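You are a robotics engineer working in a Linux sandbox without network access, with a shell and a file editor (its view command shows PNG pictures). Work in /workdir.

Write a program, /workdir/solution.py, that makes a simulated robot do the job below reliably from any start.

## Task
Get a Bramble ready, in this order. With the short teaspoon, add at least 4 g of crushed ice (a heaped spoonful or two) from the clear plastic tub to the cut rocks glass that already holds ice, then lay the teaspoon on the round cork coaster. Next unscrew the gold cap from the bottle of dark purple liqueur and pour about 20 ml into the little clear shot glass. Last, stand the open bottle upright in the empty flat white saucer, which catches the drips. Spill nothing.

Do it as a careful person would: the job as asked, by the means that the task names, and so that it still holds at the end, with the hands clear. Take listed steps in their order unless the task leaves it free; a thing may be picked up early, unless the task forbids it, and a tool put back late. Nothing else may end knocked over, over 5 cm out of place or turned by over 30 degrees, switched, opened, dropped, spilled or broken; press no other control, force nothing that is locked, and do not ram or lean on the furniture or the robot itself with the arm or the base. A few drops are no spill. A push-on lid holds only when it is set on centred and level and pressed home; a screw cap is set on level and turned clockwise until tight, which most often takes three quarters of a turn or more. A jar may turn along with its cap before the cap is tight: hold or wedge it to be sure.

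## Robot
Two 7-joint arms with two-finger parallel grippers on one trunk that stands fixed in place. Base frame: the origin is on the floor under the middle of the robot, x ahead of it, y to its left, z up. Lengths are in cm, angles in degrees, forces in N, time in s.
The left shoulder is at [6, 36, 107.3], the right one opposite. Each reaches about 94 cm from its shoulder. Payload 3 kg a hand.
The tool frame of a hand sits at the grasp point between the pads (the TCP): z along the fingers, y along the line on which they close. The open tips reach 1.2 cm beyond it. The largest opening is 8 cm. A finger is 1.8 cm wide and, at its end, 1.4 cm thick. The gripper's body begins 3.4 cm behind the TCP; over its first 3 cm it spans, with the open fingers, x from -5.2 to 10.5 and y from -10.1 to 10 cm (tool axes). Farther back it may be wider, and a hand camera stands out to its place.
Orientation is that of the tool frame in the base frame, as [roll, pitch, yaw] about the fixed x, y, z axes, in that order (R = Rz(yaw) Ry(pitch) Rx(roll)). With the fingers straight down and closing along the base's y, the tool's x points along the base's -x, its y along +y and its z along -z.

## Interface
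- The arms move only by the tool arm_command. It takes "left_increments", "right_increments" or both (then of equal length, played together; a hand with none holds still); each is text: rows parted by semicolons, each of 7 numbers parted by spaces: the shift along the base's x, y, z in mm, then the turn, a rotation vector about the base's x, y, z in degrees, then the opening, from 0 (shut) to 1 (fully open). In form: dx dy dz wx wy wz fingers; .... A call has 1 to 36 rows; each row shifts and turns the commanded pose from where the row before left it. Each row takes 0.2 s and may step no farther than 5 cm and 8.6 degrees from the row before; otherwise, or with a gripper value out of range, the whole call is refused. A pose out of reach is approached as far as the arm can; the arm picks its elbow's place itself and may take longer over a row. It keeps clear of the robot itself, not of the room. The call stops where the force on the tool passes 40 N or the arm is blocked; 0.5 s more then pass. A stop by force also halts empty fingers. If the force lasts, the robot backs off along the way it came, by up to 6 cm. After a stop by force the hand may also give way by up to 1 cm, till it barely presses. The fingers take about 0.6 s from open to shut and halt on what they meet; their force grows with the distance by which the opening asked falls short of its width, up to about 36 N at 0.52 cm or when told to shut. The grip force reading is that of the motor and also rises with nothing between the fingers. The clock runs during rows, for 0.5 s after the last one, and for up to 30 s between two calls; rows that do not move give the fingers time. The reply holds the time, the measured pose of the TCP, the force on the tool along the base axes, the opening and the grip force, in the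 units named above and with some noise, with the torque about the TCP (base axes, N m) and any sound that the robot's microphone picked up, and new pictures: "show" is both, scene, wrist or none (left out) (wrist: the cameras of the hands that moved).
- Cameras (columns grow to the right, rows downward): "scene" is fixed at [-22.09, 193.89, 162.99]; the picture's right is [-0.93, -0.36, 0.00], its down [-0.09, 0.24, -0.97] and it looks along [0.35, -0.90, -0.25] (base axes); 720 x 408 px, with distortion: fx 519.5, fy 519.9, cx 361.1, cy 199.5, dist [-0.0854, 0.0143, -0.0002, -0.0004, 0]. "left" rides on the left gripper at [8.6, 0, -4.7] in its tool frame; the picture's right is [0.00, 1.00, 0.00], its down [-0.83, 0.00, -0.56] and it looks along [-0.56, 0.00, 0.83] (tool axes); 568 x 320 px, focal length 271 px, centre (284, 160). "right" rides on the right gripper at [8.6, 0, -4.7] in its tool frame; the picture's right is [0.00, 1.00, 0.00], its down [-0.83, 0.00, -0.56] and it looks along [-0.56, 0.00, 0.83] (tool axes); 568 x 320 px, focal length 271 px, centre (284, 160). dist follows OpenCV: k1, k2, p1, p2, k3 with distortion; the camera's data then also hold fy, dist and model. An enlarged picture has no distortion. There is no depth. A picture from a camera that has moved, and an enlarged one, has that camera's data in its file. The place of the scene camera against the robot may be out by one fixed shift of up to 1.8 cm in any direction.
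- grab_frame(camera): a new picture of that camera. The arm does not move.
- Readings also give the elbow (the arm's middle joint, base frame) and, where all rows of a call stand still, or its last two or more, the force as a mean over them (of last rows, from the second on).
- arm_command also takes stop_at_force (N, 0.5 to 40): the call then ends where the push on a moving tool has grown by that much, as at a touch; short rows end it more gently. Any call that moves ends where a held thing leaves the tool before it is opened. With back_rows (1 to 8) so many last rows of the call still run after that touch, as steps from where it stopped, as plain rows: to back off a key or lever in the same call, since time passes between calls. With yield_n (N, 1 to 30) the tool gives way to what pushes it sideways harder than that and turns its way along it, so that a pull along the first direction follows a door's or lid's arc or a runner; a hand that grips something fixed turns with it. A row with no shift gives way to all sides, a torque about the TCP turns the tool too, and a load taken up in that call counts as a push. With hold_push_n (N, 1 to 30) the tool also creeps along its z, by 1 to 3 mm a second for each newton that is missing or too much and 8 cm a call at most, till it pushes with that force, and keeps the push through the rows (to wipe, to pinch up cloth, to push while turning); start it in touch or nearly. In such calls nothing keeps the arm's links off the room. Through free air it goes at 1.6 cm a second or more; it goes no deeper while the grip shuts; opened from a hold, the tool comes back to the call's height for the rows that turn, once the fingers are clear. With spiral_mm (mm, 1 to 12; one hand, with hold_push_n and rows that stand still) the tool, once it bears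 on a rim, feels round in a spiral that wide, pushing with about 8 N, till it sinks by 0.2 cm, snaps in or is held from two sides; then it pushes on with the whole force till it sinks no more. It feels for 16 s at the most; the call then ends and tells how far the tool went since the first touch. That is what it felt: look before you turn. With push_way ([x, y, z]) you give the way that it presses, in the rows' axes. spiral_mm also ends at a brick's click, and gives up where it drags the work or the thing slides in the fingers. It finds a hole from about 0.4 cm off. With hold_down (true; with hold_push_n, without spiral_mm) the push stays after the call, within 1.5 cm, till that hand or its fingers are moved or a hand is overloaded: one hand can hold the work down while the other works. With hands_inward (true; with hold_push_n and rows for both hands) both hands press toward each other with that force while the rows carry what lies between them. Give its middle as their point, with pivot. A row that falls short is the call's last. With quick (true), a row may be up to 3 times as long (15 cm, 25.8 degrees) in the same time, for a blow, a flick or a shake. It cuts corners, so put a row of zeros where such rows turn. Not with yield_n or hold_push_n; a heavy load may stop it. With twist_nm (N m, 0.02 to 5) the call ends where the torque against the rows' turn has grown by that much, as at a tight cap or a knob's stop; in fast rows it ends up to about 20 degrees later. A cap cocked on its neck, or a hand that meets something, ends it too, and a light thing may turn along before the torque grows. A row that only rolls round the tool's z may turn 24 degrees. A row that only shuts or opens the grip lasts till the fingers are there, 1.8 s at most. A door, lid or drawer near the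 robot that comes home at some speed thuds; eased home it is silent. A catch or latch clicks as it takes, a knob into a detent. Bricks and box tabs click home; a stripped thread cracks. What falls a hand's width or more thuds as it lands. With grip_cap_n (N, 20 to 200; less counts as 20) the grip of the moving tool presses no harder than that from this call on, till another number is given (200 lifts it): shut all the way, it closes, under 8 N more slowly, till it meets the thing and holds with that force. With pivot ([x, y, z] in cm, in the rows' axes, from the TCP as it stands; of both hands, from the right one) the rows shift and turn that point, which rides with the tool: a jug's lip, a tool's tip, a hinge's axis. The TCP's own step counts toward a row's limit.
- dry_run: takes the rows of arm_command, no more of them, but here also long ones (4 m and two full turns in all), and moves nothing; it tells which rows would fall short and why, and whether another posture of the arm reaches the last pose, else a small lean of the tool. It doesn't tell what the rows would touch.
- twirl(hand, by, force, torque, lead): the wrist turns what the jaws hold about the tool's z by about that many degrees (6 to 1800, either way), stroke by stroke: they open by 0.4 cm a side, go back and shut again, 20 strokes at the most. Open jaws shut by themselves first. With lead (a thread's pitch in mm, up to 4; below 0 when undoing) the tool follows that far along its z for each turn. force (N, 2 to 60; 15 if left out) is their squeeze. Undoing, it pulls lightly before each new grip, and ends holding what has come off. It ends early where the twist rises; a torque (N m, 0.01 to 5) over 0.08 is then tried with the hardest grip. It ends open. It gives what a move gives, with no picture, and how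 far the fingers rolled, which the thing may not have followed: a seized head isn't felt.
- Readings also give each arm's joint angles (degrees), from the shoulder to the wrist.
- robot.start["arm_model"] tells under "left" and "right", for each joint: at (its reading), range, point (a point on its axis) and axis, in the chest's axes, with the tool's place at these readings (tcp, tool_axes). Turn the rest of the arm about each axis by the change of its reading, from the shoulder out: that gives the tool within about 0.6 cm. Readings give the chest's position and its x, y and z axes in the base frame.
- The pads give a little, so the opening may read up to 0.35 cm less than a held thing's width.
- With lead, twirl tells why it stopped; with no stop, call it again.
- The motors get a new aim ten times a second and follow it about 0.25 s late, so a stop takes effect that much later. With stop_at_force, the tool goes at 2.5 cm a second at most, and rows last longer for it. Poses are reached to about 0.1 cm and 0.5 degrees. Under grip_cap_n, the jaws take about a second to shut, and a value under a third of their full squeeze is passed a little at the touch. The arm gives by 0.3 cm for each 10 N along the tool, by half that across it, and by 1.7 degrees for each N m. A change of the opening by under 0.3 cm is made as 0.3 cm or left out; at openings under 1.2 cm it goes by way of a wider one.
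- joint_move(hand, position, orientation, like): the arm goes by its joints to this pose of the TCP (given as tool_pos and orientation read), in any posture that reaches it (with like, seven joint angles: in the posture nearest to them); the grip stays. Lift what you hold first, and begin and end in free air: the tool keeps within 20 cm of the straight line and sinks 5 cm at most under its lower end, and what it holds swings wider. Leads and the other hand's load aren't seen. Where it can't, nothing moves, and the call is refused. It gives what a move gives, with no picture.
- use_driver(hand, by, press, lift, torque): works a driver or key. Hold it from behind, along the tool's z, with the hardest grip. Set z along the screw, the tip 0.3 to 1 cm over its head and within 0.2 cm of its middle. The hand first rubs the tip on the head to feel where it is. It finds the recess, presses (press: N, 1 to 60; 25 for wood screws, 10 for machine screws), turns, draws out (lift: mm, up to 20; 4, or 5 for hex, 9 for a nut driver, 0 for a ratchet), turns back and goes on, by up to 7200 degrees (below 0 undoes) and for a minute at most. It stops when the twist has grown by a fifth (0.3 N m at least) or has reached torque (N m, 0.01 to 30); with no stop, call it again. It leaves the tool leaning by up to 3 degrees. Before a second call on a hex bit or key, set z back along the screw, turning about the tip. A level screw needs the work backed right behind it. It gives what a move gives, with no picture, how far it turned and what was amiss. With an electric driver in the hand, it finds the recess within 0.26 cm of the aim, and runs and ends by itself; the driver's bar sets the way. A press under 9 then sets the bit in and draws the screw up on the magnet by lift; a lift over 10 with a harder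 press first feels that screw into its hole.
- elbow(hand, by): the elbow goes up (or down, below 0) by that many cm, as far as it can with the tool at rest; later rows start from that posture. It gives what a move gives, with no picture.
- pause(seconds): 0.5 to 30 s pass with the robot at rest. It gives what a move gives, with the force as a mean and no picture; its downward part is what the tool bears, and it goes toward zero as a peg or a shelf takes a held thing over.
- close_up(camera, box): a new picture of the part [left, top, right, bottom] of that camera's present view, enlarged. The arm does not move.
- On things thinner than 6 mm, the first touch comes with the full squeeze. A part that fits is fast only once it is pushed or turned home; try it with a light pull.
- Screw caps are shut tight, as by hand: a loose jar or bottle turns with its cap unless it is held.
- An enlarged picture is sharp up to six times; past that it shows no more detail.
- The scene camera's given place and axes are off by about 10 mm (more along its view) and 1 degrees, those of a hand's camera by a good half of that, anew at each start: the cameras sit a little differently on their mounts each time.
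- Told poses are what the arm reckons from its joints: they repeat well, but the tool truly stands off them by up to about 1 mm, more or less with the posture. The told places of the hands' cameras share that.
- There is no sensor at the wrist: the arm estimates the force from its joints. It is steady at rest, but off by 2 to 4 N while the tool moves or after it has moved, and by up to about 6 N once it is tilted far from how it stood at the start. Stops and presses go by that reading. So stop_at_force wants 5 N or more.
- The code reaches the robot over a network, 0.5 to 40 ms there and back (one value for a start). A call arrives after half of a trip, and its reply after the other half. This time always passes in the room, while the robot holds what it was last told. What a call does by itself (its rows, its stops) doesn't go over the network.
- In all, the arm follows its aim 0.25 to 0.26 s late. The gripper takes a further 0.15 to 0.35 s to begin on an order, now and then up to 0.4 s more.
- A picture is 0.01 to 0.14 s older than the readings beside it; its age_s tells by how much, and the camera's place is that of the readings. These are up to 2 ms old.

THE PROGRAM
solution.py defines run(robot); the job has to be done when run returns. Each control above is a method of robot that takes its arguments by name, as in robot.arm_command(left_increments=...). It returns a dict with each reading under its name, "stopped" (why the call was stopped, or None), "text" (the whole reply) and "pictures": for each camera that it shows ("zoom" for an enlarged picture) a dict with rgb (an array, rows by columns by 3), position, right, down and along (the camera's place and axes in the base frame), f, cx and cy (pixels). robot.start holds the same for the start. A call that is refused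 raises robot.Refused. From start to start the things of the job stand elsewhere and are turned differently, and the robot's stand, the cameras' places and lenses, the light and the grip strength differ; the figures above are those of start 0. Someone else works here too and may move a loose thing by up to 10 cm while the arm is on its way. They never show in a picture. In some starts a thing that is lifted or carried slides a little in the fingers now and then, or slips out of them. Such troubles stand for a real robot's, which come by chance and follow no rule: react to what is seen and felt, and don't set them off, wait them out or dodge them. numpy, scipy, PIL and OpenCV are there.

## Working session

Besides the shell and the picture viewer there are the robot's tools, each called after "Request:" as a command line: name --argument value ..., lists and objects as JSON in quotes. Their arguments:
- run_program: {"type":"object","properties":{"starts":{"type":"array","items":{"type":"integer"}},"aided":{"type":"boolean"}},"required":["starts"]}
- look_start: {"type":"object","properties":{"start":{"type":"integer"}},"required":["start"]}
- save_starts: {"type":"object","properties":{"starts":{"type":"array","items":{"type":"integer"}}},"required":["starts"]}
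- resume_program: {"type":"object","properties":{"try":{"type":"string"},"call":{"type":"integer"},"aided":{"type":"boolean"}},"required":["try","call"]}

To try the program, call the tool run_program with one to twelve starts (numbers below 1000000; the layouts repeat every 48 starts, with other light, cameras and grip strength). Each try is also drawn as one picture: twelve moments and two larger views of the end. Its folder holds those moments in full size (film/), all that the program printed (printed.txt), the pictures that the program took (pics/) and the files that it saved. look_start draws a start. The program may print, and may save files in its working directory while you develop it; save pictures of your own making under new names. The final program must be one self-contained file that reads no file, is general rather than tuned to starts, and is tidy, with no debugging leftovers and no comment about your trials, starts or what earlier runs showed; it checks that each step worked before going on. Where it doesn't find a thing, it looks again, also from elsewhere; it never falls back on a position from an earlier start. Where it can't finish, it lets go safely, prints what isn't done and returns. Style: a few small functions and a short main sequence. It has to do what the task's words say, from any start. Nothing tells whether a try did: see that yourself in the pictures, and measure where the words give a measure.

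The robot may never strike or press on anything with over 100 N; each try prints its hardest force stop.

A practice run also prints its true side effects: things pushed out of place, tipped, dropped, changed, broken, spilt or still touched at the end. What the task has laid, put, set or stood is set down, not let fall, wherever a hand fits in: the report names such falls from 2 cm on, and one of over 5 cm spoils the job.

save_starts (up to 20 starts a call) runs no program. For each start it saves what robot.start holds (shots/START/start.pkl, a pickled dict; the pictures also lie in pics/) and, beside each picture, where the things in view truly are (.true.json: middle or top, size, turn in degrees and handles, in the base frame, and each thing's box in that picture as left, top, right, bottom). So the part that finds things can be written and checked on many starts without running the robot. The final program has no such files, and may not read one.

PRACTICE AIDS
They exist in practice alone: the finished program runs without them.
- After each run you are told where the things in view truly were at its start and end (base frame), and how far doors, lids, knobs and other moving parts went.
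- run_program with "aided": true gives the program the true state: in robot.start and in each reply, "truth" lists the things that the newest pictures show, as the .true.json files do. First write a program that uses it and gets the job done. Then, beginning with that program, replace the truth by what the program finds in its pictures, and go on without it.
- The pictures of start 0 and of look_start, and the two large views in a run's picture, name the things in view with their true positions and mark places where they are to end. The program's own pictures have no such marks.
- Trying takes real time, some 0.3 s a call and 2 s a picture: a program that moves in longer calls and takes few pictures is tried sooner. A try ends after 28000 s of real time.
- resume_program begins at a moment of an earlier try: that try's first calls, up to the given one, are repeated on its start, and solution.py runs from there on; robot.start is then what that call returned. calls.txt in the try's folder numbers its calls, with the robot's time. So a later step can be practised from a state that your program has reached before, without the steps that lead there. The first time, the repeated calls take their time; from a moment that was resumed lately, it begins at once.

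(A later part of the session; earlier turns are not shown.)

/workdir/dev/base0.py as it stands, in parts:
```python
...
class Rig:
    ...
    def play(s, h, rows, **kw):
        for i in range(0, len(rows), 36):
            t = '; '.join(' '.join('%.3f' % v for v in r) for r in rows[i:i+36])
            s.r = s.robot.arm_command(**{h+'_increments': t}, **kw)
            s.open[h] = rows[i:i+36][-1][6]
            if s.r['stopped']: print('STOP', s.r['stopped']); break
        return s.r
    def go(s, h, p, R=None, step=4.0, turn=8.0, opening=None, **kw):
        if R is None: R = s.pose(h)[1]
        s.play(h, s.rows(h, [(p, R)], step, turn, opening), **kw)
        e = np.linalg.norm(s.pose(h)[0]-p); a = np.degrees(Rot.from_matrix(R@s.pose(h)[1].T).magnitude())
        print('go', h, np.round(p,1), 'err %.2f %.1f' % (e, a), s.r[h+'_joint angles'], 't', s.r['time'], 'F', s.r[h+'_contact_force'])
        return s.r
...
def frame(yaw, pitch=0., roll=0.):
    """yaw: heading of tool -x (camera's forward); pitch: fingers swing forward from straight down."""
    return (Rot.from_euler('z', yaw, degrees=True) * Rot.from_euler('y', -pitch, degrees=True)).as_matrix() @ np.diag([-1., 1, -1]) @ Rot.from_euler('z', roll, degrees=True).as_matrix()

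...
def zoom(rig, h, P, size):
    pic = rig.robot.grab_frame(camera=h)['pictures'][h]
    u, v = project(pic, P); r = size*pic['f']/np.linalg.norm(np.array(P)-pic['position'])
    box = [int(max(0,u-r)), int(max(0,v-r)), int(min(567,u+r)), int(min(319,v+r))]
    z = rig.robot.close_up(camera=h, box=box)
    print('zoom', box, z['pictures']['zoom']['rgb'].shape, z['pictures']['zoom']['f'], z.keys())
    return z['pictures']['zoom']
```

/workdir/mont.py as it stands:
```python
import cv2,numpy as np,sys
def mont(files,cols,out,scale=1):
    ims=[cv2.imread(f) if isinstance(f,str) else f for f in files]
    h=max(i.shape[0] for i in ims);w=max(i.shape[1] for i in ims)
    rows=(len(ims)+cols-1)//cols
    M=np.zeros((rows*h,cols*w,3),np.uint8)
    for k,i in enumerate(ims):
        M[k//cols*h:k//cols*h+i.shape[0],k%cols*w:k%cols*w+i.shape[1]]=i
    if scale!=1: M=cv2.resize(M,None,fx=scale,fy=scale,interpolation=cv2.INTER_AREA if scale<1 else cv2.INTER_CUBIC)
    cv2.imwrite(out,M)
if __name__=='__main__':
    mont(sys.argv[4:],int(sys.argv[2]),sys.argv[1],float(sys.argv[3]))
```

View /workdir/v/m1.png

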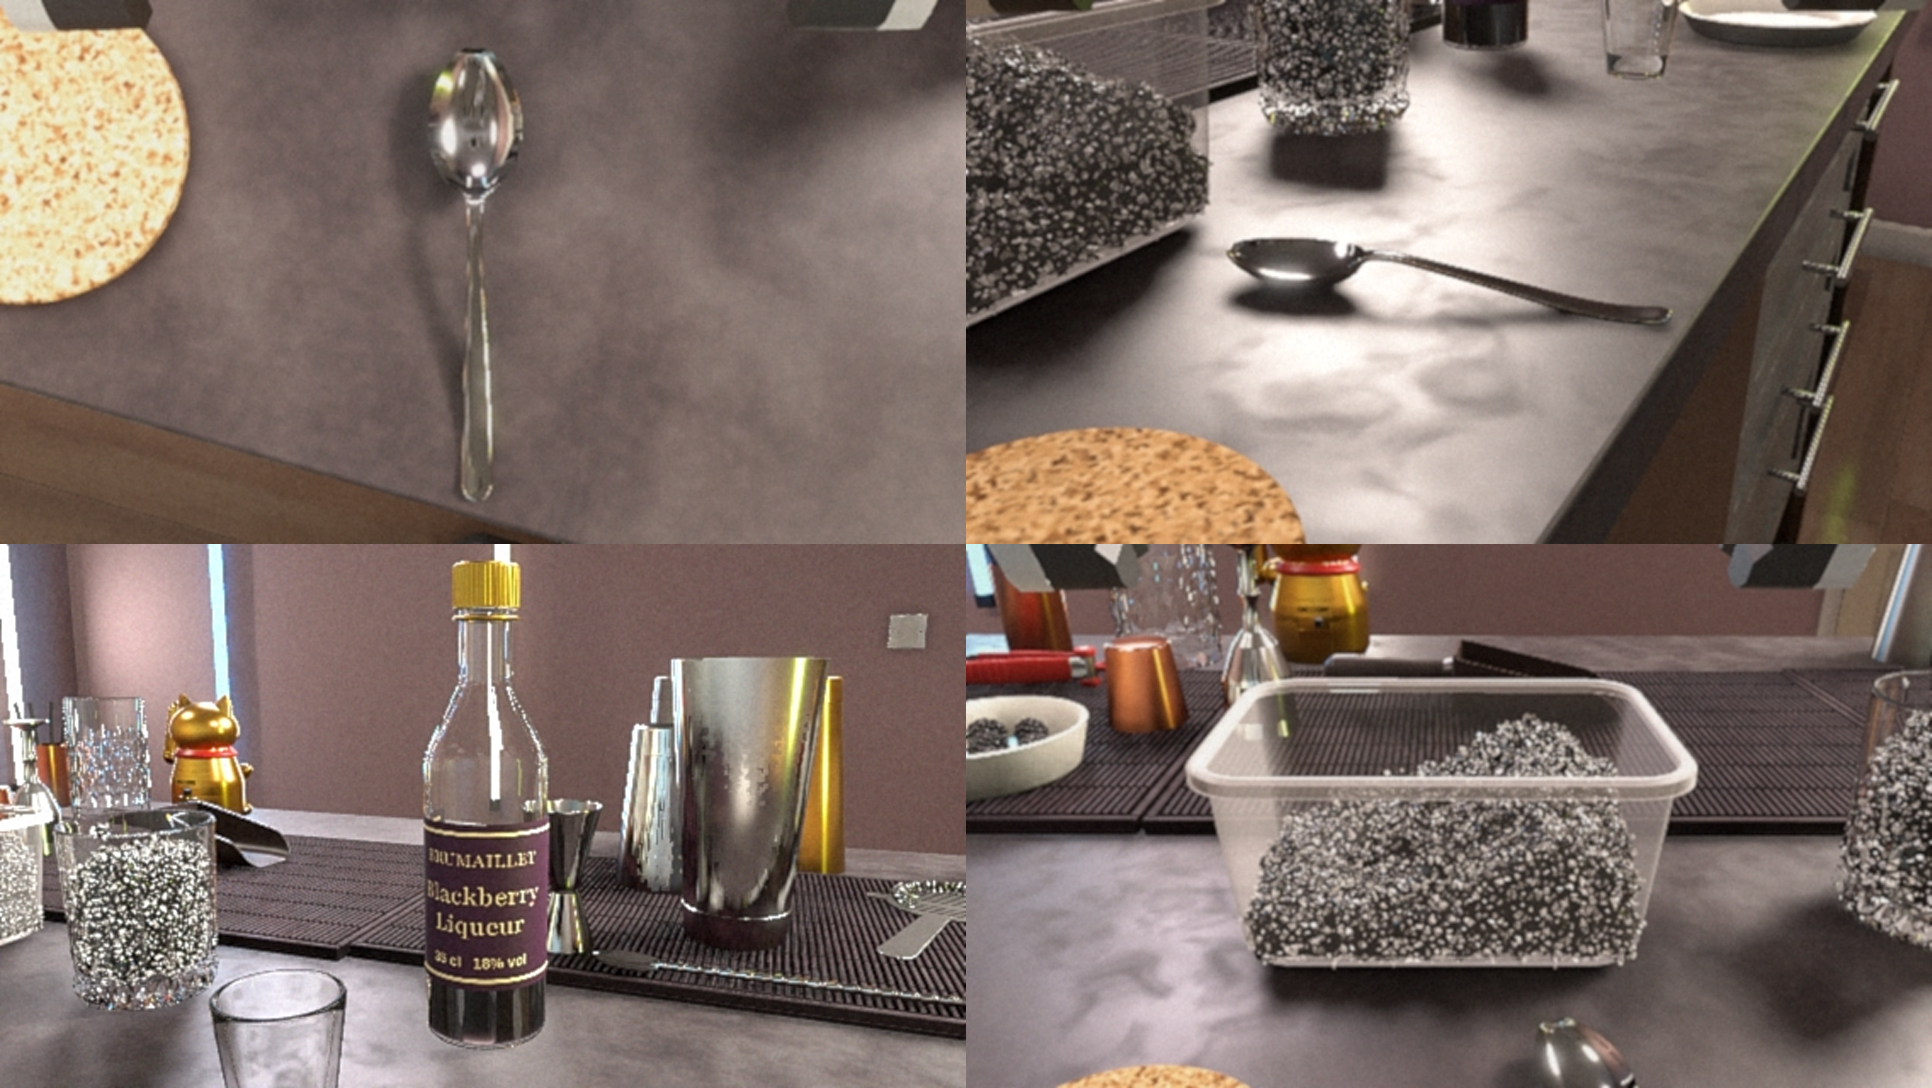

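View /workdir/runs/004_start0/film.png

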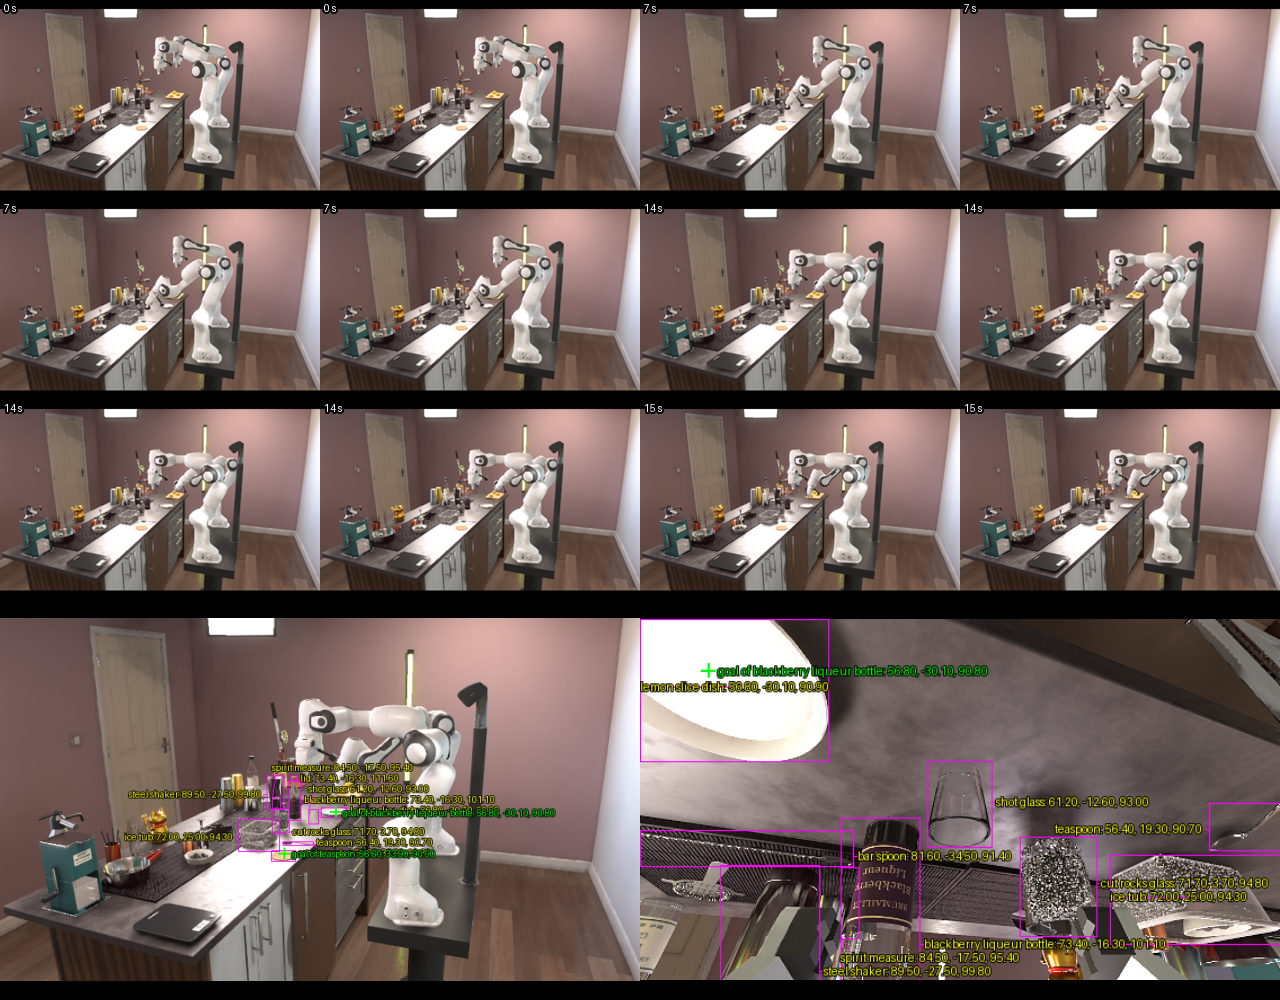

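```bash
cd /workdir; cat > dev/e2.py <<'E'
import time
def run(robot):
    t0=time.time()
    g = Rig(robot)
    # photograph the left hand with the right camera
    g.go('left', [55, 15, 122], frame(180), opening=0.4)
    def look(h, P, dist, yaw, down, up=True):
        R = frame(yaw+180, -(90-down+34.2)) if up else frame(yaw, 90-down-34.2)
        al = R @ np.array([-.562, 0, .827])
        g.go(h, P - al*dist - R@np.array([8.6,0,-4.7]), R)
    look('right', np.array([55,15,132]), 45, 90, 0, False)
    zoom(g, 'right', [55,15,132], 16)
    g.go('left', [55, 15, 122], frame(90), opening=0.4)
    zoom(g, 'right', [55,15,132], 16)
    g.go('right', [45,-30,130], frame(0))
    g.go('left', [62, 62, 110], frame(180), opening=0)
    print('real', time.time()-t0)
    for lean, roll in [(0,0),(30,0),(50,0),(60,0),(70,0),(80,0),(-15,0),(-25,0),(-35,0),(0,15),(0,25),(0,35)]:
        R = frame(180, -lean) @ Rot.from_euler('x', roll, degrees=True).as_matrix()
        g.go('left', [66, 60, 97], R)
        g.play('left', [[0,0,-3,0,0,0,0]]*25, stop_at_force=6)
        print('PROBE', lean, roll, g.r['left_tool_pos'], g.r['left_contact_force'], g.r['left_ft_torque'], g.r['left_orientation'])
        g.go('left', [66, 60, 99], R)
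    print('real', time.time()-t0)
E
cat dev/base0.py dev/e2.py > solution.py
cat > last.sh <<'E'
ls -d runs/* | sort | tail -${1:-1}
E
```

```text
(no output)
```

Request:
run_program --starts '[0]'

```text
start 0: the program ran to its end; ended at 78 s after 45 calls; force stops 0; side effects: none; picture: runs/005_start0/film.png
truly, at the start (base frame, cm): teaspoon middle [56.4, 19.3, 90.7], turned 16.0 degrees; ice tub middle [72.0, 25.0, 94.3], turned 90.0 degrees; cut rocks glass middle [71.7, 3.7, 94.8], turned -85.0 degrees; spare coaster middle [56.6, 33.9, 90.3], turned 150.0 degrees; blackberry liqueur bottle middle [73.4, -16.3, 101.1], turned -77.0 degrees; shot glass middle [61.2, -12.6, 93.0], turned 30.0 degrees; lemon slice dish middle [56.8, -30.1, 90.9], turned -125.0 degrees; lid middle [73.4, -16.3, 111.6], turned -77.0 degrees
truly, at the end (base frame, cm): teaspoon middle [56.4, 19.3, 90.7], turned 16.0 degrees; ice tub middle [72.0, 25.0, 94.3], turned 90.0 degrees; cut rocks glass middle [71.7, 3.7, 94.8], turned -85.0 degrees; spare coaster middle [56.6, 33.9, 90.3], turned 150.0 degrees; blackberry liqueur bottle middle [73.4, -16.3, 101.1], turned -77.0 degrees; shot glass middle [61.2, -12.6, 93.0], turned 30.0 degrees; lemon slice dish middle [56.8, -30.1, 90.9], turned -125.0 degrees; blackberry middle [83.1, 52.9, 92.4], turned -141.0 degrees; blackberry middle [83.1, 50.1, 92.4], turned -72.0 degrees; blackberry middle [85.5, 54.3, 92.4], turned 150.0 degrees; berry bowl middle [85.5, 51.5, 92.4], turned 90.0 degrees; blackberry middle [85.5, 51.5, 92.4], turned 150.0 degrees; blackberry middle [85.5, 48.7, 92.4], turned -30.0 degrees; blackberry middle [87.9, 52.9, 92.5], turned 108.0 degrees; blackberry middle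 [87.9, 50.1, 92.5], turned 39.0 degrees; bar mat middle [94.0, 63.3, 90.5], turned 90.0 degrees
79.7, -0.7, -0.2]
go left [66 60 99] err 7.33 14.6 [-142.0, -89.9, 83.8, 98.7, 88.7, 96.5, 118.9] t 63.1 F [-0.2, 1.1, -0.2]
go left [66 60 97] err 5.26 24.2 [-142.2, -89.8, 83.8, 98.4, 88.4, 96.7, 118.6] t 63.9 F [-0.6, 0.5, -0.1]
STOP stopped in row 4 (left hand): the force on the tool changed by as much as was asked; the commanded pose now lies on the row's line, as far along as the tool got
PROBE -25 0 [65.88, 59.9, 91.24] [0.0, 0.3, 1.9] [-0.04, -0.03, 0.15] [179.7, 0.8, -0.6]
go left [66 60 99] err 7.63 23.8 [-142.5, -90.8, 83.5, 98.0, 89.1, 97.6, 118.8] t 65.9 F [-0.2, 0.6, 0.6]
go left [66 60 97] err 5.65 33.1 [-142.7, -90.9, 83.4, 97.6, 88.5, 97.8, 119.0] t 66.6 F [-0.6, 1.4, 0.5]
STOP stopped in row 3 (left hand): the force on the tool changed by as much as was asked; the commanded pose now lies on the row's line, as far along as the tool got
PROBE -35 0 [65.92, 59.89, 91.25] [-0.3, 1.7, 0.7] [-0.19, -0.06, 0.19] [179.8, 1.8, -0.6]
go left [66 60 99] err 7.74 33.1 [-142.7, -91.5, 83.0, 97.6, 89.1, 98.2, 118.5] t 68.5 F [-0.5, 1.6, 1.3]
go left [66 60 97] err 5.40 14.4 [-142.2, -91.7, 82.7, 97.9, 88.7, 97.8, 118.7] t 69.2 F [-0.4, 1.6, -1.1]
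STOP stopped in row 3 (left hand): the force on the tool changed by as much as was asked; the commanded pose now lies on the row's line, as far along as the tool got
PROBE 0 15 [65.98, 59.79, 91.27] [-0.5, 1.3, -0.1] [-0.16, -0.03, 0.23] [-179.4, 1.9, -1.1]
go left [66 60 99] err 7.19 13.3 [-141.6, -91.8, 82.5, 98.3, 88.3, 96.9, 118.9] t 71.1 F [-0.3, 1.4, -1.2]
go left [66 60 97] err 4.31 19.5 [-140.6, -97.3, 78.3, 99.7, 91.1, 98.6, 118.8] t 71.8 F [-0.3, -0.9, -1.2]
STOP stopped in row 7 (left hand): the force on the tool changed by as much as was asked; the commanded pose now lies on the row's line, as far along as the tool got
PROBE 0 25 [65.84, 59.77, 91.38] [0.6, -1.2, 1.1] [0.08, 0.09, 0.28] [-174.4, 1.7, -1.5]
go left [66 60 99] err 5.97 15.3 [-138.4, -98.6, 78.2, 101.9, 90.5, 95.1, 118.6] t 74.4 F [0.7, 0.2, -0.8]
go left [66 60 97] err 3.47 22.3 [-137.0, -98.8, 78.3, 102.8, 89.0, 92.6, 118.6] t 75.1 F [-0.8, -0.9, -0.5]
STOP stopped in row 9 (left hand): the force on the tool changed by as much as was asked; the commanded pose now lies on the row's line, as far along as the tool got
PROBE 0 35 [65.59, 60.0, 91.52] [1.3, -0.4, 1.3] [-0.06, 0.16, 0.28] [-167.3, 0.9, -2.0]
go left [66 60 99] err 7.06 21.0 [-135.6, -99.0, 80.6, 104.1, 89.2, 89.1, 118.5] t 78.1 F [0.5, -0.7, -0.7]
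real 138.96071195602417
```

```bash
cd /workdir; R=$(sh last.sh); grep "PROBE\|real\|STOP" $R/printed.txt | cut -c1-200; python3 mont.py v/m1.png 2 1.6 $R/pics/*zoom*.png
```

```text
real 30.729731559753418
STOP stopped in row 23 (left hand): the force on the tool changed by as much as was asked; the commanded pose now lies on the row's line, as far along as the tool got
PROBE 0 0 [65.86, 59.95, 91.25] [0.8, 1.4, 2.2] [-0.08, 0.21, 0.3] [-180.0, 0.1, -0.4]
STOP stopped in row 21 (left hand): the force on the tool changed by as much as was asked; the commanded pose now lies on the row's line, as far along as the tool got
PROBE 30 0 [66.03, 60.0, 91.5] [0.2, 1.1, 0.8] [-0.03, 0.06, 0.12] [-179.9, -29.9, -0.2]
STOP stopped in row 21 (left hand): the force on the tool changed by as much as was asked; the commanded pose now lies on the row's line, as far along as the tool got
PROBE 50 0 [66.02, 60.03, 91.48] [-0.5, 2.9, 2.7] [-0.11, 0.1, -0.06] [179.4, -50.0, 0.5]
STOP stopped in row 18 (left hand): the force on the tool changed by as much as was asked; the commanded pose now lies on the row's line, as far along as the tool got
PROBE 60 0 [65.96, 60.05, 92.22] [-0.2, 2.2, 2.6] [0.06, 0.32, 0.03] [179.7, -59.6, 0.3]
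STOP stopped in row 14 (left hand): the force on the tool changed by as much as was asked; the commanded pose now lies on the row's line, as far along as the tool got
PROBE 70 0 [66.03, 60.03, 93.39] [-0.5, 3.2, 1.8] [0.03, 0.16, -0.09] [-179.4, -70.3, -0.5]
STOP stopped in row 11 (left hand): the force on the tool changed by as much as was asked; the commanded pose now lies on the row's line, as far along as the tool got
PROBE 80 0 [66.02, 60.0, 94.36] [-0.2, 1.9, 0.8] [0.13, 0.11, 0.02] [179.0, -80.0, 1.1]
STOP stopped in row 23 (left hand): the force on the tool changed by as much as was asked; the commanded pose now lies on the row's line, as far along as the tool got
PROBE -15 0 [65.98, 60.06, 91.25] [0.3, 0.6, 1.3] [-0.16, 0.18, 0.26] [179.7, -0.7, -0.2]
STOP stopped in row 4 (left hand): the force on the tool changed by as much as was asked; the commanded pose now lies on the row's line, as far along as the tool got
PROBE -25 0 [65.88, 59.9, 91.24] [0.0, 0.3, 1.9] [-0.04, -0.03, 0.15] [179.7, 0.8, -0.6]
STOP stopped in row 3 (left hand): the force on the tool changed by as much as was asked; the commanded pose now lies on the row's line, as far along as the tool got
PROBE -35 0 [65.92, 59.89, 91.25] [-0.3, 1.7, 0.7] [-0.19, -0.06, 0.19] [179.8, 1.8, -0.6]
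STOP stopped in row 3 (left hand): the force on the tool changed by as much as was asked; the commanded pose now lies on the row's line, as far along as the tool got
PROBE 0 15 [65.98, 59.79, 91.27] [-0.5, 1.3, -0.1] [-0.16, -0.03, 0.23] [-179.4, 1.9, -1.1]
STOP stopped in row 7 (left hand): the force on the tool changed by as much as was asked; the commanded pose now lies on the row's line, as far along as the tool got
PROBE 0 25 [65.84, 59.77, 91.38] [0.6, -1.2, 1.1] [0.08, 0.09, 0.28] [-174.4, 1.7, -1.5]
STOP stopped in row 9 (left hand): the force on the tool changed by as much as was asked; the commanded pose now lies on the row's line, as far along as the tool got
PROBE 0 35 [65.59, 60.0, 91.52] [1.3, -0.4, 1.3] [-0.06, 0.16, 0.28] [-167.3, 0.9, -2.0]
real 138.96071195602417
```

View /workdir/v/m1.png

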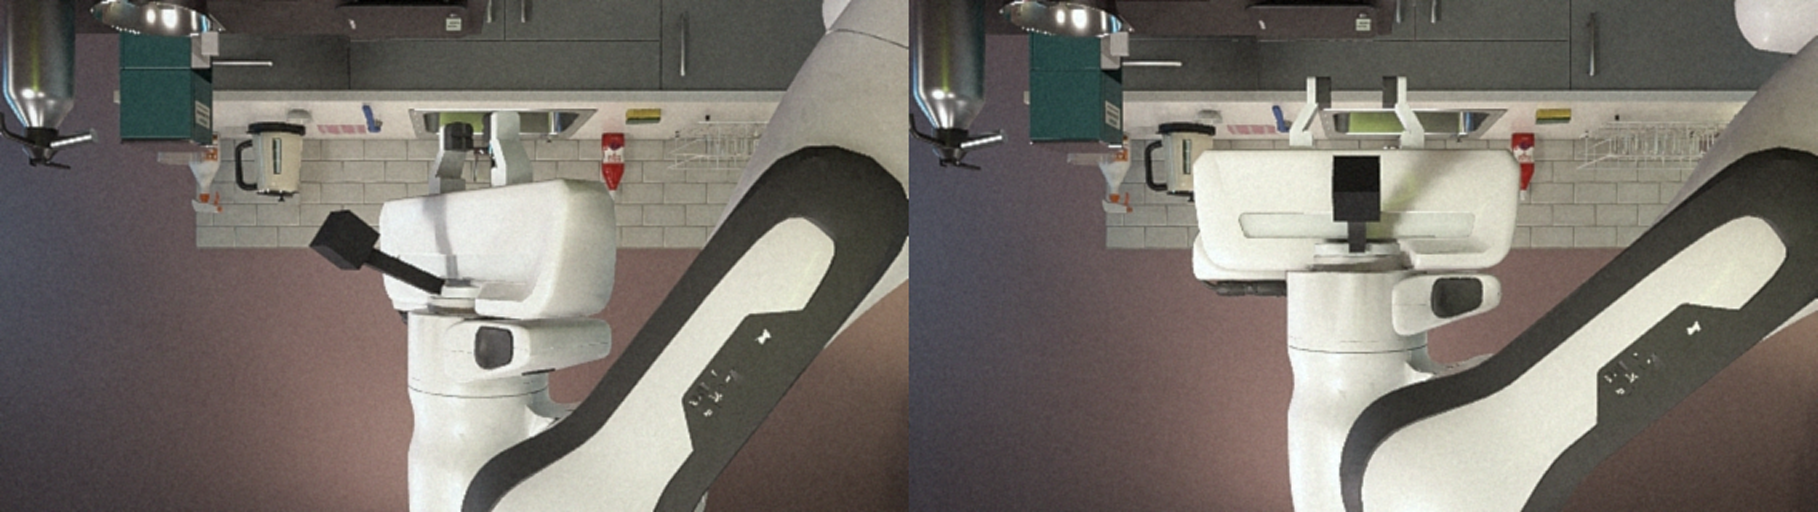

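```bash
cd /workdir; R=$(sh last.sh); grep "^go" $R/printed.txt | head -20 | cut -c1-130
cat > dev/kin.py <<'E'
import numpy as np, cv2
from scipy.spatial.transform import Rotation as Rot

UP = np.array([0., 0., 1.])
def turn(axis, deg):
    return Rot.from_rotvec(np.multiply.outer(deg, np.asarray(axis, float)), degrees=True).as_matrix()
def way(deg):
    return np.array([np.cos(np.radians(deg)), np.sin(np.radians(deg)), 0.])
def aim(heading, lean):
    """Tool axes: camera side toward heading, fingers swung from straight down toward heading by lean."""
    return turn(UP, heading) @ turn([0, 1, 0], -lean) @ np.diag([1., -1, -1])

class Kin:
    def __init__(s, start, name):
        m = start['arm_model'][name]
        C, c = np.array(start['chest axes']).T, np.array(start['chest position'])
        s.q0 = np.array(m['at']); s.lo, s.hi = np.array(m['range']).T
        s.point = np.array(m['point']) @ C.T + c
        s.axis = np.array(m['axis']) @ C.T; s.axis /= np.linalg.norm(s.axis, axis=1)[:, None]
        s.tcp = C @ m['tcp'] + c; s.R0 = Rot.from_matrix(C @ np.array(m['tool_axes']).T).as_matrix()
    def fk(s, q):
        n = len(q); R = np.tile(np.eye(3), (n, 1, 1)); t = np.zeros((n, 3)); P = []; A = []
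        for j in range(7):
            p = R @ s.point[j] + t; P.append(p); A.append(R @ s.axis[j])
            R = R @ turn(s.axis[j], q[:, j] - s.q0[j]); t = p - R @ s.point[j]
        return R @ s.tcp + t, R @ s.R0, np.stack(P, 1), np.stack(A, 1)
    def ik(s, q, p, R, rounds, ease=0.0):
        q = q.copy(); mid, half = (s.lo + s.hi)/2, (s.hi - s.lo)/2
        for k in range(rounds):
            tp, tR, P, A = s.fk(q)
            e = np.concatenate([(p - tp)/30, Rot.from_matrix(R @ tR.transpose(0, 2, 1)).as_rotvec()], 1)
            J = np.concatenate([np.cross(A, tp[:, None] - P)/30, A], 2).transpose(0, 2, 1)
            pull = -ease * ((q - mid)/half)**3 * (k < rounds - 2)
            e2 = e - (J @ pull[..., None])[..., 0]
            dq = pull + (J.transpose(0, 2, 1) @ np.linalg.solve(J @ J.transpose(0, 2, 1) + 2e-3*np.eye(6), e2[..., None]))[..., 0]
            dq /= np.maximum(1, np.abs(dq).max(1, keepdims=True)/.4)
            q = np.clip(q + np.degrees(dq), s.lo, s.hi)
        tp, tR, P, A = s.fk(q)
        return q, np.linalg.norm(p - tp, axis=1) + 30*Rot.from_matrix(R @ tR.transpose(0, 2, 1)).magnitude()
E
cat > t1.py <<'E'
import pickle,sys; sys.path.insert(0,'dev')
from kin import *
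np.set_printoptions(precision=1,suppress=True,linewidth=200)
st=pickle.load(open('shots/0/start.pkl','rb'))
K={h:Kin(st,h) for h in('left','right')}
print(K['right'].fk(np.array([[13.3,-17.3,10.8,145.9,2.6,30.6,2.2]]))[0], '[51.07, -16.28, 105.94]')
print(K['left'].fk(np.array([[48.3, -33.9, -51.5, 156.0, 1.7, 30.9, -63.2]]))[0], '49.1  32.  102.5')
seeds=np.array([[0,10,0,100,a,80,b] for a in(-110,0,110) for b in(-150,-45,60)],float)
def sols(h,p,R):
    k=K[h]; q,e=k.ik(seeds,np.array(p,float),R,60,.3)
    m=np.minimum(q-k.lo,k.hi-q).min(1)
    out=[]
    for i in np.argsort(-m):
        if e[i]<.3 and not any(np.abs(q[i]-o).max()<25 for o in out): out.append(q[i]); print('   ',q[i],'margin %.0f'%m[i],'wrist',k.fk(q[i:i+1])[2][0,5],'elbow',k.fk(q[i:i+1])[2][0,3])
print('spoon'); sols('left',[53.5,18.5,91.6],aim(16,30))
for hd in(-120,-90,-45,0,45,90):
  for p in (0,40):
    print('scoop',hd,p); sols('left',np.array([72,23,99])-6*way(hd),aim(hd,30-p))
for hd in(0,20,40,60,80):
    print('bottle',hd); sols('right',[73.4,-16.3,98],aim(hd,85))
E
python3 t1.py
```

```text
go left [ 55  15 122] err 2.93 34.1 [-111.8, -91.1, 35.3, 93.9, 86.4, 144.6, 118.9] t 5.4 F [0.2, 2.4, -0.7]
go right [ 55.  -21.3 136.5] err 0.08 0.1 [29.7, -13.2, -27.7, 101.9, 49.8, 87.8, -88.6] t 8.7 F [-0.6, 1.6, -0.5]
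go left [ 55  15 122] err 0.24 0.2 [-102.5, -84.7, 47.4, 95.6, 78.0, 131.4, 65.2] t 11.4 F [-1.1, 1.5, 1.4]
go right [ 45 -30 130] err 0.07 0.2 [3.9, -26.8, 3.4, 111.8, 1.4, 95.1, 7.1] t 14.5 F [2.7, 0.4, 1.6]
go left [ 62  62 110] err 0.15 0.3 [-147.4, -80.9, 67.8, 93.2, 78.6, 111.5, 115.5] t 17.6 F [1.3, -0.9, 0.9]
go left [66 60 97] err 0.38 0.5 [-144.3, -93.3, 74.4, 97.2, 91.3, 105.8, 118.7] t 19.0 F [-0.8, 1.3, 1.5]
go left [66 60 99] err 3.86 0.4 [-142.5, -89.3, 80.1, 98.1, 87.9, 99.7, 118.8] t 25.0 F [-1.5, 1.5, -0.6]
go left [66 60 97] err 0.05 0.3 [-131.4, -79.4, 86.6, 118.4, 107.8, 78.3, 106.3] t 26.3 F [0.3, 0.9, 1.1]
go left [66 60 99] err 0.04 0.2 [-131.0, -74.7, 86.4, 117.8, 103.6, 76.0, 106.4] t 31.9 F [-0.7, 2.6, 0.1]
go left [66 60 97] err 0.06 0.4 [-128.3, -72.5, 92.4, 126.4, 128.8, 69.5, 91.6] t 33.1 F [-1.7, 2.8, 0.9]
go left [66 60 99] err 0.10 0.3 [-127.4, -71.2, 90.4, 126.5, 126.5, 69.0, 92.2] t 38.7 F [1.4, 3.0, 0.3]
go left [66 60 97] err 0.12 0.3 [-128.1, -69.9, 95.1, 129.3, 140.6, 68.9, 82.9] t 39.6 F [0.8, 2.6, 1.0]
go left [66 60 99] err 0.06 0.0 [-126.9, -69.4, 92.8, 129.6, 138.6, 69.0, 84.3] t 44.6 F [0.2, 1.9, 0.1]
go left [66 60 97] err 0.12 0.6 [-128.6, -68.2, 98.2, 131.7, 154.0, 71.2, 74.2] t 45.5 F [-0.2, 1.9, 1.6]
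go left [66 60 99] err 0.01 0.1 [-127.4, -67.8, 95.6, 131.8, 151.0, 70.8, 76.5] t 49.8 F [0.3, 2.9, -0.5]
go left [66 60 97] err 0.07 0.3 [-131.5, -61.4, 103.0, 133.0, 162.8, 74.5, 63.6] t 50.7 F [1.0, 2.0, 0.6]
go left [66 60 99] err 0.05 0.2 [-132.3, -51.9, 102.9, 132.7, 156.9, 70.7, 58.4] t 54.5 F [-1.1, 2.2, -0.4]
go left [66 60 97] err 0.35 15.5 [-143.8, -90.9, 76.2, 97.3, 89.7, 103.7, 118.8] t 57.3 F [-0.7, 1.6, 1.1]
go left [66 60 99] err 7.33 14.6 [-142.0, -89.9, 83.8, 98.7, 88.7, 96.5, 118.9] t 63.1 F [-0.2, 1.1, -0.2]
go left [66 60 97] err 5.26 24.2 [-142.2, -89.8, 83.8, 98.4, 88.4, 96.7, 118.6] t 63.9 F [-0.6, 0.5, -0.1]
[[ 51.1 -16.2 105.9]] [51.07, -16.28, 105.94]
[[ 49.   31.9 102.4]] 49.1  32.  102.5
spoon
    [-19.9   5.5  38.  143.1 -72.   20.3 -80.3] margin 31 wrist [ 42.4  24.3 110.3] elbow [ 16.6  34.4 138.1]
    [  5.5   4.3  12.5 143.5 -69.5  18.2 -81.7] margin 31 wrist [ 42.2  24.3 110.2] elbow [ 16.2  33.2 138.2]
    [ 51.9  21.2 -18.  120.1 139.  -26.3  87.2] margin 7 wrist [ 46.3   7.3 109.7] elbow [ 19.6  22.8 133.9]
scoop -120 0
    [ 2.8 41.2 -5.3 69.8 28.7 86.7 52.1] margin 58 wrist [ 71.8  36.6 119.6] elbow [ 33.   35.4 125.6]
scoop -120 40
    [ 45.5  36.6 -45.9  92.3  19.3  57.6  56.7] margin 62 wrist [ 64.4  24.6 118.5] elbow [ 26.7  23.4 129.2]
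scoop -90 0
    [ 26.7  29.5 -33.5  96.2  49.6  70.1  63.8] margin 55 wrist [ 64.1  36.  118.9] elbow [ 27.3  30.4 131.4]
scoop -90 40
    [ 59.9  47.  -66.9  94.2  35.2  67.8  76.7] margin 42 wrist [ 63.4  23.4 119. ] elbow [ 25.3  17.9 126.5]
scoop -45 0
    [ -71.4   57.8   82.8  121.2  -62.7   38.6 -183.3] margin 26 wrist [ 54.7  39.6 112.5] elbow [ 22.4  59.3 123.3]
    [ 58.2  18.8 -54.2 121.3  61.2  37.5  96.4] margin 23 wrist [ 53.7  29.  116.4] elbow [ 19.5  27.  135.7]
scoop -45 40
    [ -46.6   51.    75.7   95.7  -52.2   85.3 -186. ] margin 23 wrist [ 63.5  30.1 120.9] elbow [ 29.6  49.3 125.6]
    [ 68.7  61.4 -83.7  95.6  52.6  85.6 112.7] margin 6 wrist [ 62.2  21.3 120. ] elbow [ 23.9  12.7 121.6]
scoop 0 0
    [ -28.    11.7   38.   129.   -43.9   15.9 -132.7] margin 45 wrist [ 50.5  29.5 113.9] elbow [ 19.7  37.5 136.9]
scoop 0 40
    [ -34.2   32.9   54.8   99.1  -24.4   72.6 -152.1] margin 57 wrist [ 61.9  27.1 120.7] elbow [ 27.3  42.3 131.3]
scoop 45 0
    [  6.3  17.2  15.3 112.4 -45.5  47.1 -83.9] margin 62 wrist [ 54.8  18.2 117.4] elbow [ 22.6  32.  135.1]
    [ 31.9  16.8 -12.4 113.4 -35.9  42.8 -89.3] margin 61 wrist [ 54.3  17.7 117. ] elbow [ 21.2  28.6 135.2]
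scoop 45 40
    [  11.6   23.3    2.    97.8    8.6   64.4 -125.5] margin 76 wrist [ 61.7  22.8 120.3] elbow [ 25.6  31.7 133.1]
    [ -13.6   26.6   31.4   97.9   -5.3   64.1 -116.8] margin 72 wrist [ 62.   24.1 120.1] elbow [ 26.9  36.6 132.4]
scoop 90 0
    [ 24.4  36.5  -1.4  78.2 -27.   79.3 -58.4] margin 62 wrist [ 64.5  10.6 119.2] elbow [ 29.2  25.7 127.8]
scoop 90 40
    [ 11.4  27.2   3.   93.5   9.9  57.3 -81.2] margin 72 wrist [ 63.3  21.9 119.1] elbow [ 27.3  31.3 131.6]
bottle 0
    [  38.    24.8  -18.9  117.2 -152.    46.1  -10.1] margin 12 wrist [ 53.5 -17.8 108.4] elbow [ 23.7 -25.6 132.7]
bottle 20
bottle 40
    [-28.2  32.1  42.1 114.7 137.4  41.    8.5] margin 27 wrist [ 57.3 -28.1 108.5] elbow [ 28.  -41.5 130.8]
bottle 60
    [-32.   37.1  43.3 110.3 102.6  46.4  29.6] margin 61 wrist [ 59.7 -31.4 107.4] elbow [ 29.2 -43.8 128.9]
bottle 80
    [-20.3  39.1  26.3 100.   82.8  67.3  44.3] margin 60 wrist [ 63.9 -35.  106.1] elbow [ 31.4 -41.5 127.1]
```

```bash
cd /workdir; cat > dev/io_.py <<'E'
import json,cv2,numpy as np,glob,pickle
def load(path):
    d=json.load(open(path[:-4]+'.json')); p={k:(np.array(v) if isinstance(v,list) else v) for k,v in d.items()}
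    p['rgb']=cv2.imread(path)[:,:,::-1].copy(); return p
def project(pic, P):
    d = np.asarray(P, float) - pic['position']
    z = d @ pic['along']
    return np.stack([pic['cx'] + pic['f']*(d@pic['right'])/z, pic['cy'] + pic['f']*(d@pic['down'])/z], -1)
def things(s):
    th={}
    for c in ['scene','left','right']:
        for t in json.load(open(f'/workdir/shots/{s}/pics/000_{c}.true.json'))['things']: th[t['name']]=t
    return th
def start(s): return pickle.load(open(f'/workdir/shots/{s}/start.pkl','rb'))
E
cat > t2.py <<'E'
import sys; sys.path.insert(0,'dev')
from io_ import *
from mont import mont
np.set_printoptions(precision=1,suppress=True,linewidth=200)
p='runs/004_start0/pics/'
A,B=load(p+'007_zoom.png'),load(p+'011_left.png')
print(A['position'],B['position'])
# silhouettes of the heap in several starts, seen from the start views
ims=[]
for s in [0,1,2,3,5,7,9,12,21,24,26,31]:
    st=start(s); c=np.array(things(s)['ice tub']['centre'])
    pic=st['pictures']['right']; u,v=project(pic,c)
    if u>530: pic=st['pictures']['left']; u,v=project(pic,c)
    for pic in (st['pictures']['left'],st['pictures']['scene']):
        u,v=project(pic,c); r=11*pic['f']/np.linalg.norm(c-pic['position'])
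        M=np.array([[r/110,0,u-r],[0,r/110,v-r*.8]])
        im=cv2.warpAffine(pic['rgb'][:,:,::-1],M,(220,180),flags=cv2.WARP_INVERSE_MAP|cv2.INTER_CUBIC); cv2.putText(im,str(s),(2,15),0,.5,(0,255,255)); ims.append(im)
mont(ims,8,'v/m1.png')
E
python3 t2.py
```

```text
[ 64.2  22.1 119. ] [ 64.1  21.9 119. ]
```

View /workdir/v/m1.png

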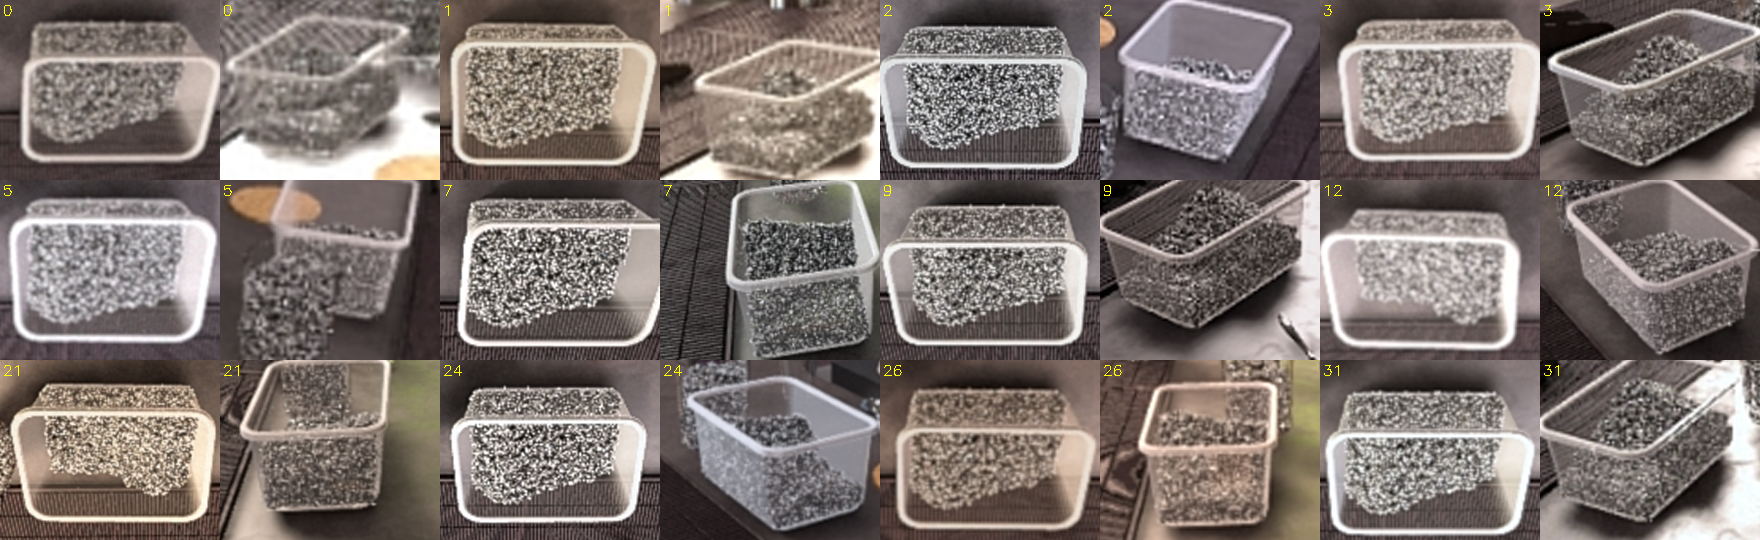

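```bash
cd /workdir; cat > dev/base1.py <<'E'
def project(pic, P):
    d = np.asarray(P, float) - pic['position']
    z = d @ pic['along']
    return np.stack([pic['cx'] + pic['f']*(d@pic['right'])/z, pic['cy'] + pic['f']*(d@pic['down'])/z], -1)
CAM = np.array([8.6, 0, -4.7]); CAMAX = np.array([[0, 1, 0], [-.827, 0, -.562], [-.562, 0, .827]])
class Rig:
    def __init__(s, robot):
        s.robot = robot; s.r = robot.start; s.open = {h: (1 if s.r[h+'_width']>7.5 else 0) for h in ('left','right')}
    def pose(s, h):
        return np.array(s.r[h+'_tool_pos'], float), Rot.from_euler('xyz', s.r[h+'_orientation'], degrees=True).as_matrix()
    def rows(s, h, way, step=4.0, turn=8.0, opening=None):
        p, R = s.pose(h); rows = []
        o = s.open[h] if opening is None else opening
        for q, Q in way:
            w = Rot.from_matrix(Q @ R.T).as_rotvec(degrees=True); d = np.asarray(q) - p
            n = max(1, int(np.ceil(max(np.linalg.norm(d)/step, np.linalg.norm(w)/turn))))
            rows += [[*(d*10/n), *(w/n), o]]*n
            p, R = np.asarray(q, float), Q
        return rows
    def play(s, h, rows, **kw):
        for i in range(0, len(rows), 36):
            t = '; '.join(' '.join('%.3f' % v for v in r) for r in rows[i:i+36])
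            s.r = s.robot.arm_command(**{h+'_increments': t}, **kw)
            s.open[h] = rows[i:i+36][-1][6]
            if s.r['stopped']: print('STOP', s.r['stopped']); break
        return s.r
    def tell(s, h, p, R):
        e = np.linalg.norm(s.pose(h)[0]-p); a = np.degrees(Rot.from_matrix(R@s.pose(h)[1].T).magnitude())
        print('go', h, np.round(p,1), 'err %.2f %.1f' % (e, a), s.r[h+'_joint angles'], 't', s.r['time'], 'F', s.r[h+'_contact_force'], 'T', s.r[h+'_ft_torque'], 'w', s.r[h+'_width'], s.r.get('sound',''))
    def path(s, h, way, step=4.0, turn=8.0, opening=None, **kw):
        s.play(h, s.rows(h, way, step, turn, opening), **kw); s.tell(h, *way[-1]); return s.r
    def go(s, h, p, R=None, step=4.0, turn=8.0, opening=None, **kw):
        if R is None: R = s.pose(h)[1]
        return s.path(h, [(np.array(p,float), R)], step, turn, opening, **kw)
    def jump(s, h, p, R, like):
        s.r = s.robot.joint_move(hand=h, position=[float(v) for v in p], orientation=[float(v) for v in Rot.from_matrix(R).as_euler('xyz', degrees=True)], like=[float(v) for v in like])
        s.tell(h, np.array(p), R)
    def grip(s, h, o, **kw):
        s.play(h, [[0]*6+[o]], **kw); print('grip', s.r[h+'_width'], s.r[h+'_grip_force'])
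    def zoom(s, h, P, size):
        p, R = s.pose(h); ax = CAMAX @ R.T
        pic = dict(position=p + R@CAM, right=ax[0], down=ax[1], along=ax[2], f=s.robot.start['pictures'][h]['f'] if h in s.robot.start.get('pictures',{}) else 271., cx=284, cy=160)
        u, v = project(pic, P); r = size*pic['f']/np.linalg.norm(np.array(P)-pic['position'])
        box = [int(max(0,u-r)), int(max(0,v-r)), int(min(567,u+r)), int(min(319,v+r))]
        z = s.robot.close_up(camera=h, box=box); s.truth = {t['name']: t for t in z.get('truth', [])}
        return z['pictures']['zoom']
def view(P, dist, heading, down, up=False):
    R = aim(heading, 90-down+34.2) if up else aim(heading+180, -(90-down-34.2))
    return np.array(P) - R@CAMAX[2]*dist - R@CAM, R
def flat(pic, c, z, half, res):
    g = np.arange(-half, half, res); X, Y = np.meshgrid(c[0]+g, c[1]+g, indexing='ij')
    uv = project(pic, np.stack([X, Y, np.full_like(X, z)], -1)).astype(np.float32)
    return cv2.remap(pic['rgb'], uv[..., 0], uv[..., 1], cv2.INTER_LINEAR)
def relief(A, B, c):
    zs = np.arange(91, 99, .2); S = []
    for z in zs:
        a, b = [flat(p, c, z, 9, .1).mean(2).astype(np.float32) for p in (A, B)]
        a, b = [x - cv2.GaussianBlur(x, (0, 0), 4) for x in (a, b)]
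        m = lambda x: cv2.GaussianBlur(x, (0, 0), 6)
        S.append(m(a*b)/np.sqrt(m(a*a)*m(b*b)+1))
    S = np.array(S); return zs[S.argmax(0)], S.max(0)
E
cat > dev/e3.py <<'E'
def run(robot):
    np.set_printoptions(precision=1,suppress=True,linewidth=200)
    g = Rig(robot)
    T = {t['name']: t for t in robot.start['truth']}
    sp = np.array(T['teaspoon']['centre']); tub = np.array(T['ice tub']['centre']); rk = np.array(T['cut rocks glass']['centre'])
    yaw = T['teaspoon']['yaw']
    g.go('left', *view(tub+[0,3,0], 28, 0, 70)); A = g.zoom('left', tub, 9)
    g.go('left', *view(tub+[0,-3,0], 28, 0, 70)); B = g.zoom('left', tub, 9)
    H, S = relief(A, B, tub); print(H[30:151:10, 10:171:10]); print(S[30:151:10, 10:171:10]*10)
    G = 25
    grip = sp - 2.3*way(yaw); grip[2] = 91.6
    g.go('left', [50,20,125])
    g.jump('left', grip+[0,0,20], aim(yaw, G), [0,0,15,130,-50,35,-100])
    g.go('left', grip+[0,0,3], opening=.4)
    g.go('left', grip, aim(yaw, G), step=1)
    g.grip('left', 0)
    g.go('left', grip+[0,0,14], step=2)
    robot.grab_frame(camera='left')
    off = aim(0, G).T @ np.array([7.0, 0, -.4])
    def at(b, hd, p):
        R = aim(hd, G-p); return np.array(b) - R@off, R
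    g.go('left', [55,25,125], aim(yaw, G))
    g.jump('left', *at([72,25,122], -90, 25), [30,30,-33,96,45,70,65])
    g.go('right', *view(tub+[0,-2,2], 27, 35, 35))
    b = tub + [1, -1, 0]
    h = H[100, 70]; print('surface', h); h = min(max(h, 94.5), 96)
    P = lambda y, z, p: at([b[0], b[1]+y, z], -90, p)
    g.go('left', *P(2, 103, 35))
    g.path('left', [P(2.5, h+1.2, 35), P(0, h-.9, 30)], step=.7, turn=3); g.zoom('right', b+[0,0,2], 9)
    g.path('left', [P(-2, h-.8, 20)], step=.5, turn=3); g.zoom('right', b+[0,0,2], 9)
    g.path('left', [P(-2.5, h+.7, 10), P(-2.5, 98.5, 0), P(-2.5, 103, 0)], step=.6, turn=3); g.zoom('right', b+[0,-2.5,8], 4)
    robot.grab_frame(camera='left'); print(g.truth['teaspoon'], g.pose('left'))
    g.path('left', [at([rk[0], rk[1]+1, 103], -100, 0)], step=1.5, turn=3)
    robot.grab_frame(camera='left')
    for p in (20, 35, 50, 65):
        g.path('left', [at([rk[0], rk[1]+1, 102.3], -100, p)], step=1, turn=4)
        robot.grab_frame(camera='left')
    g.zoom('right', rk+[0,0,5], 7)
    print(g.r['text'])
E
cat dev/kin.py dev/base1.py dev/e3.py > solution.py
```

```text
(no output)
```

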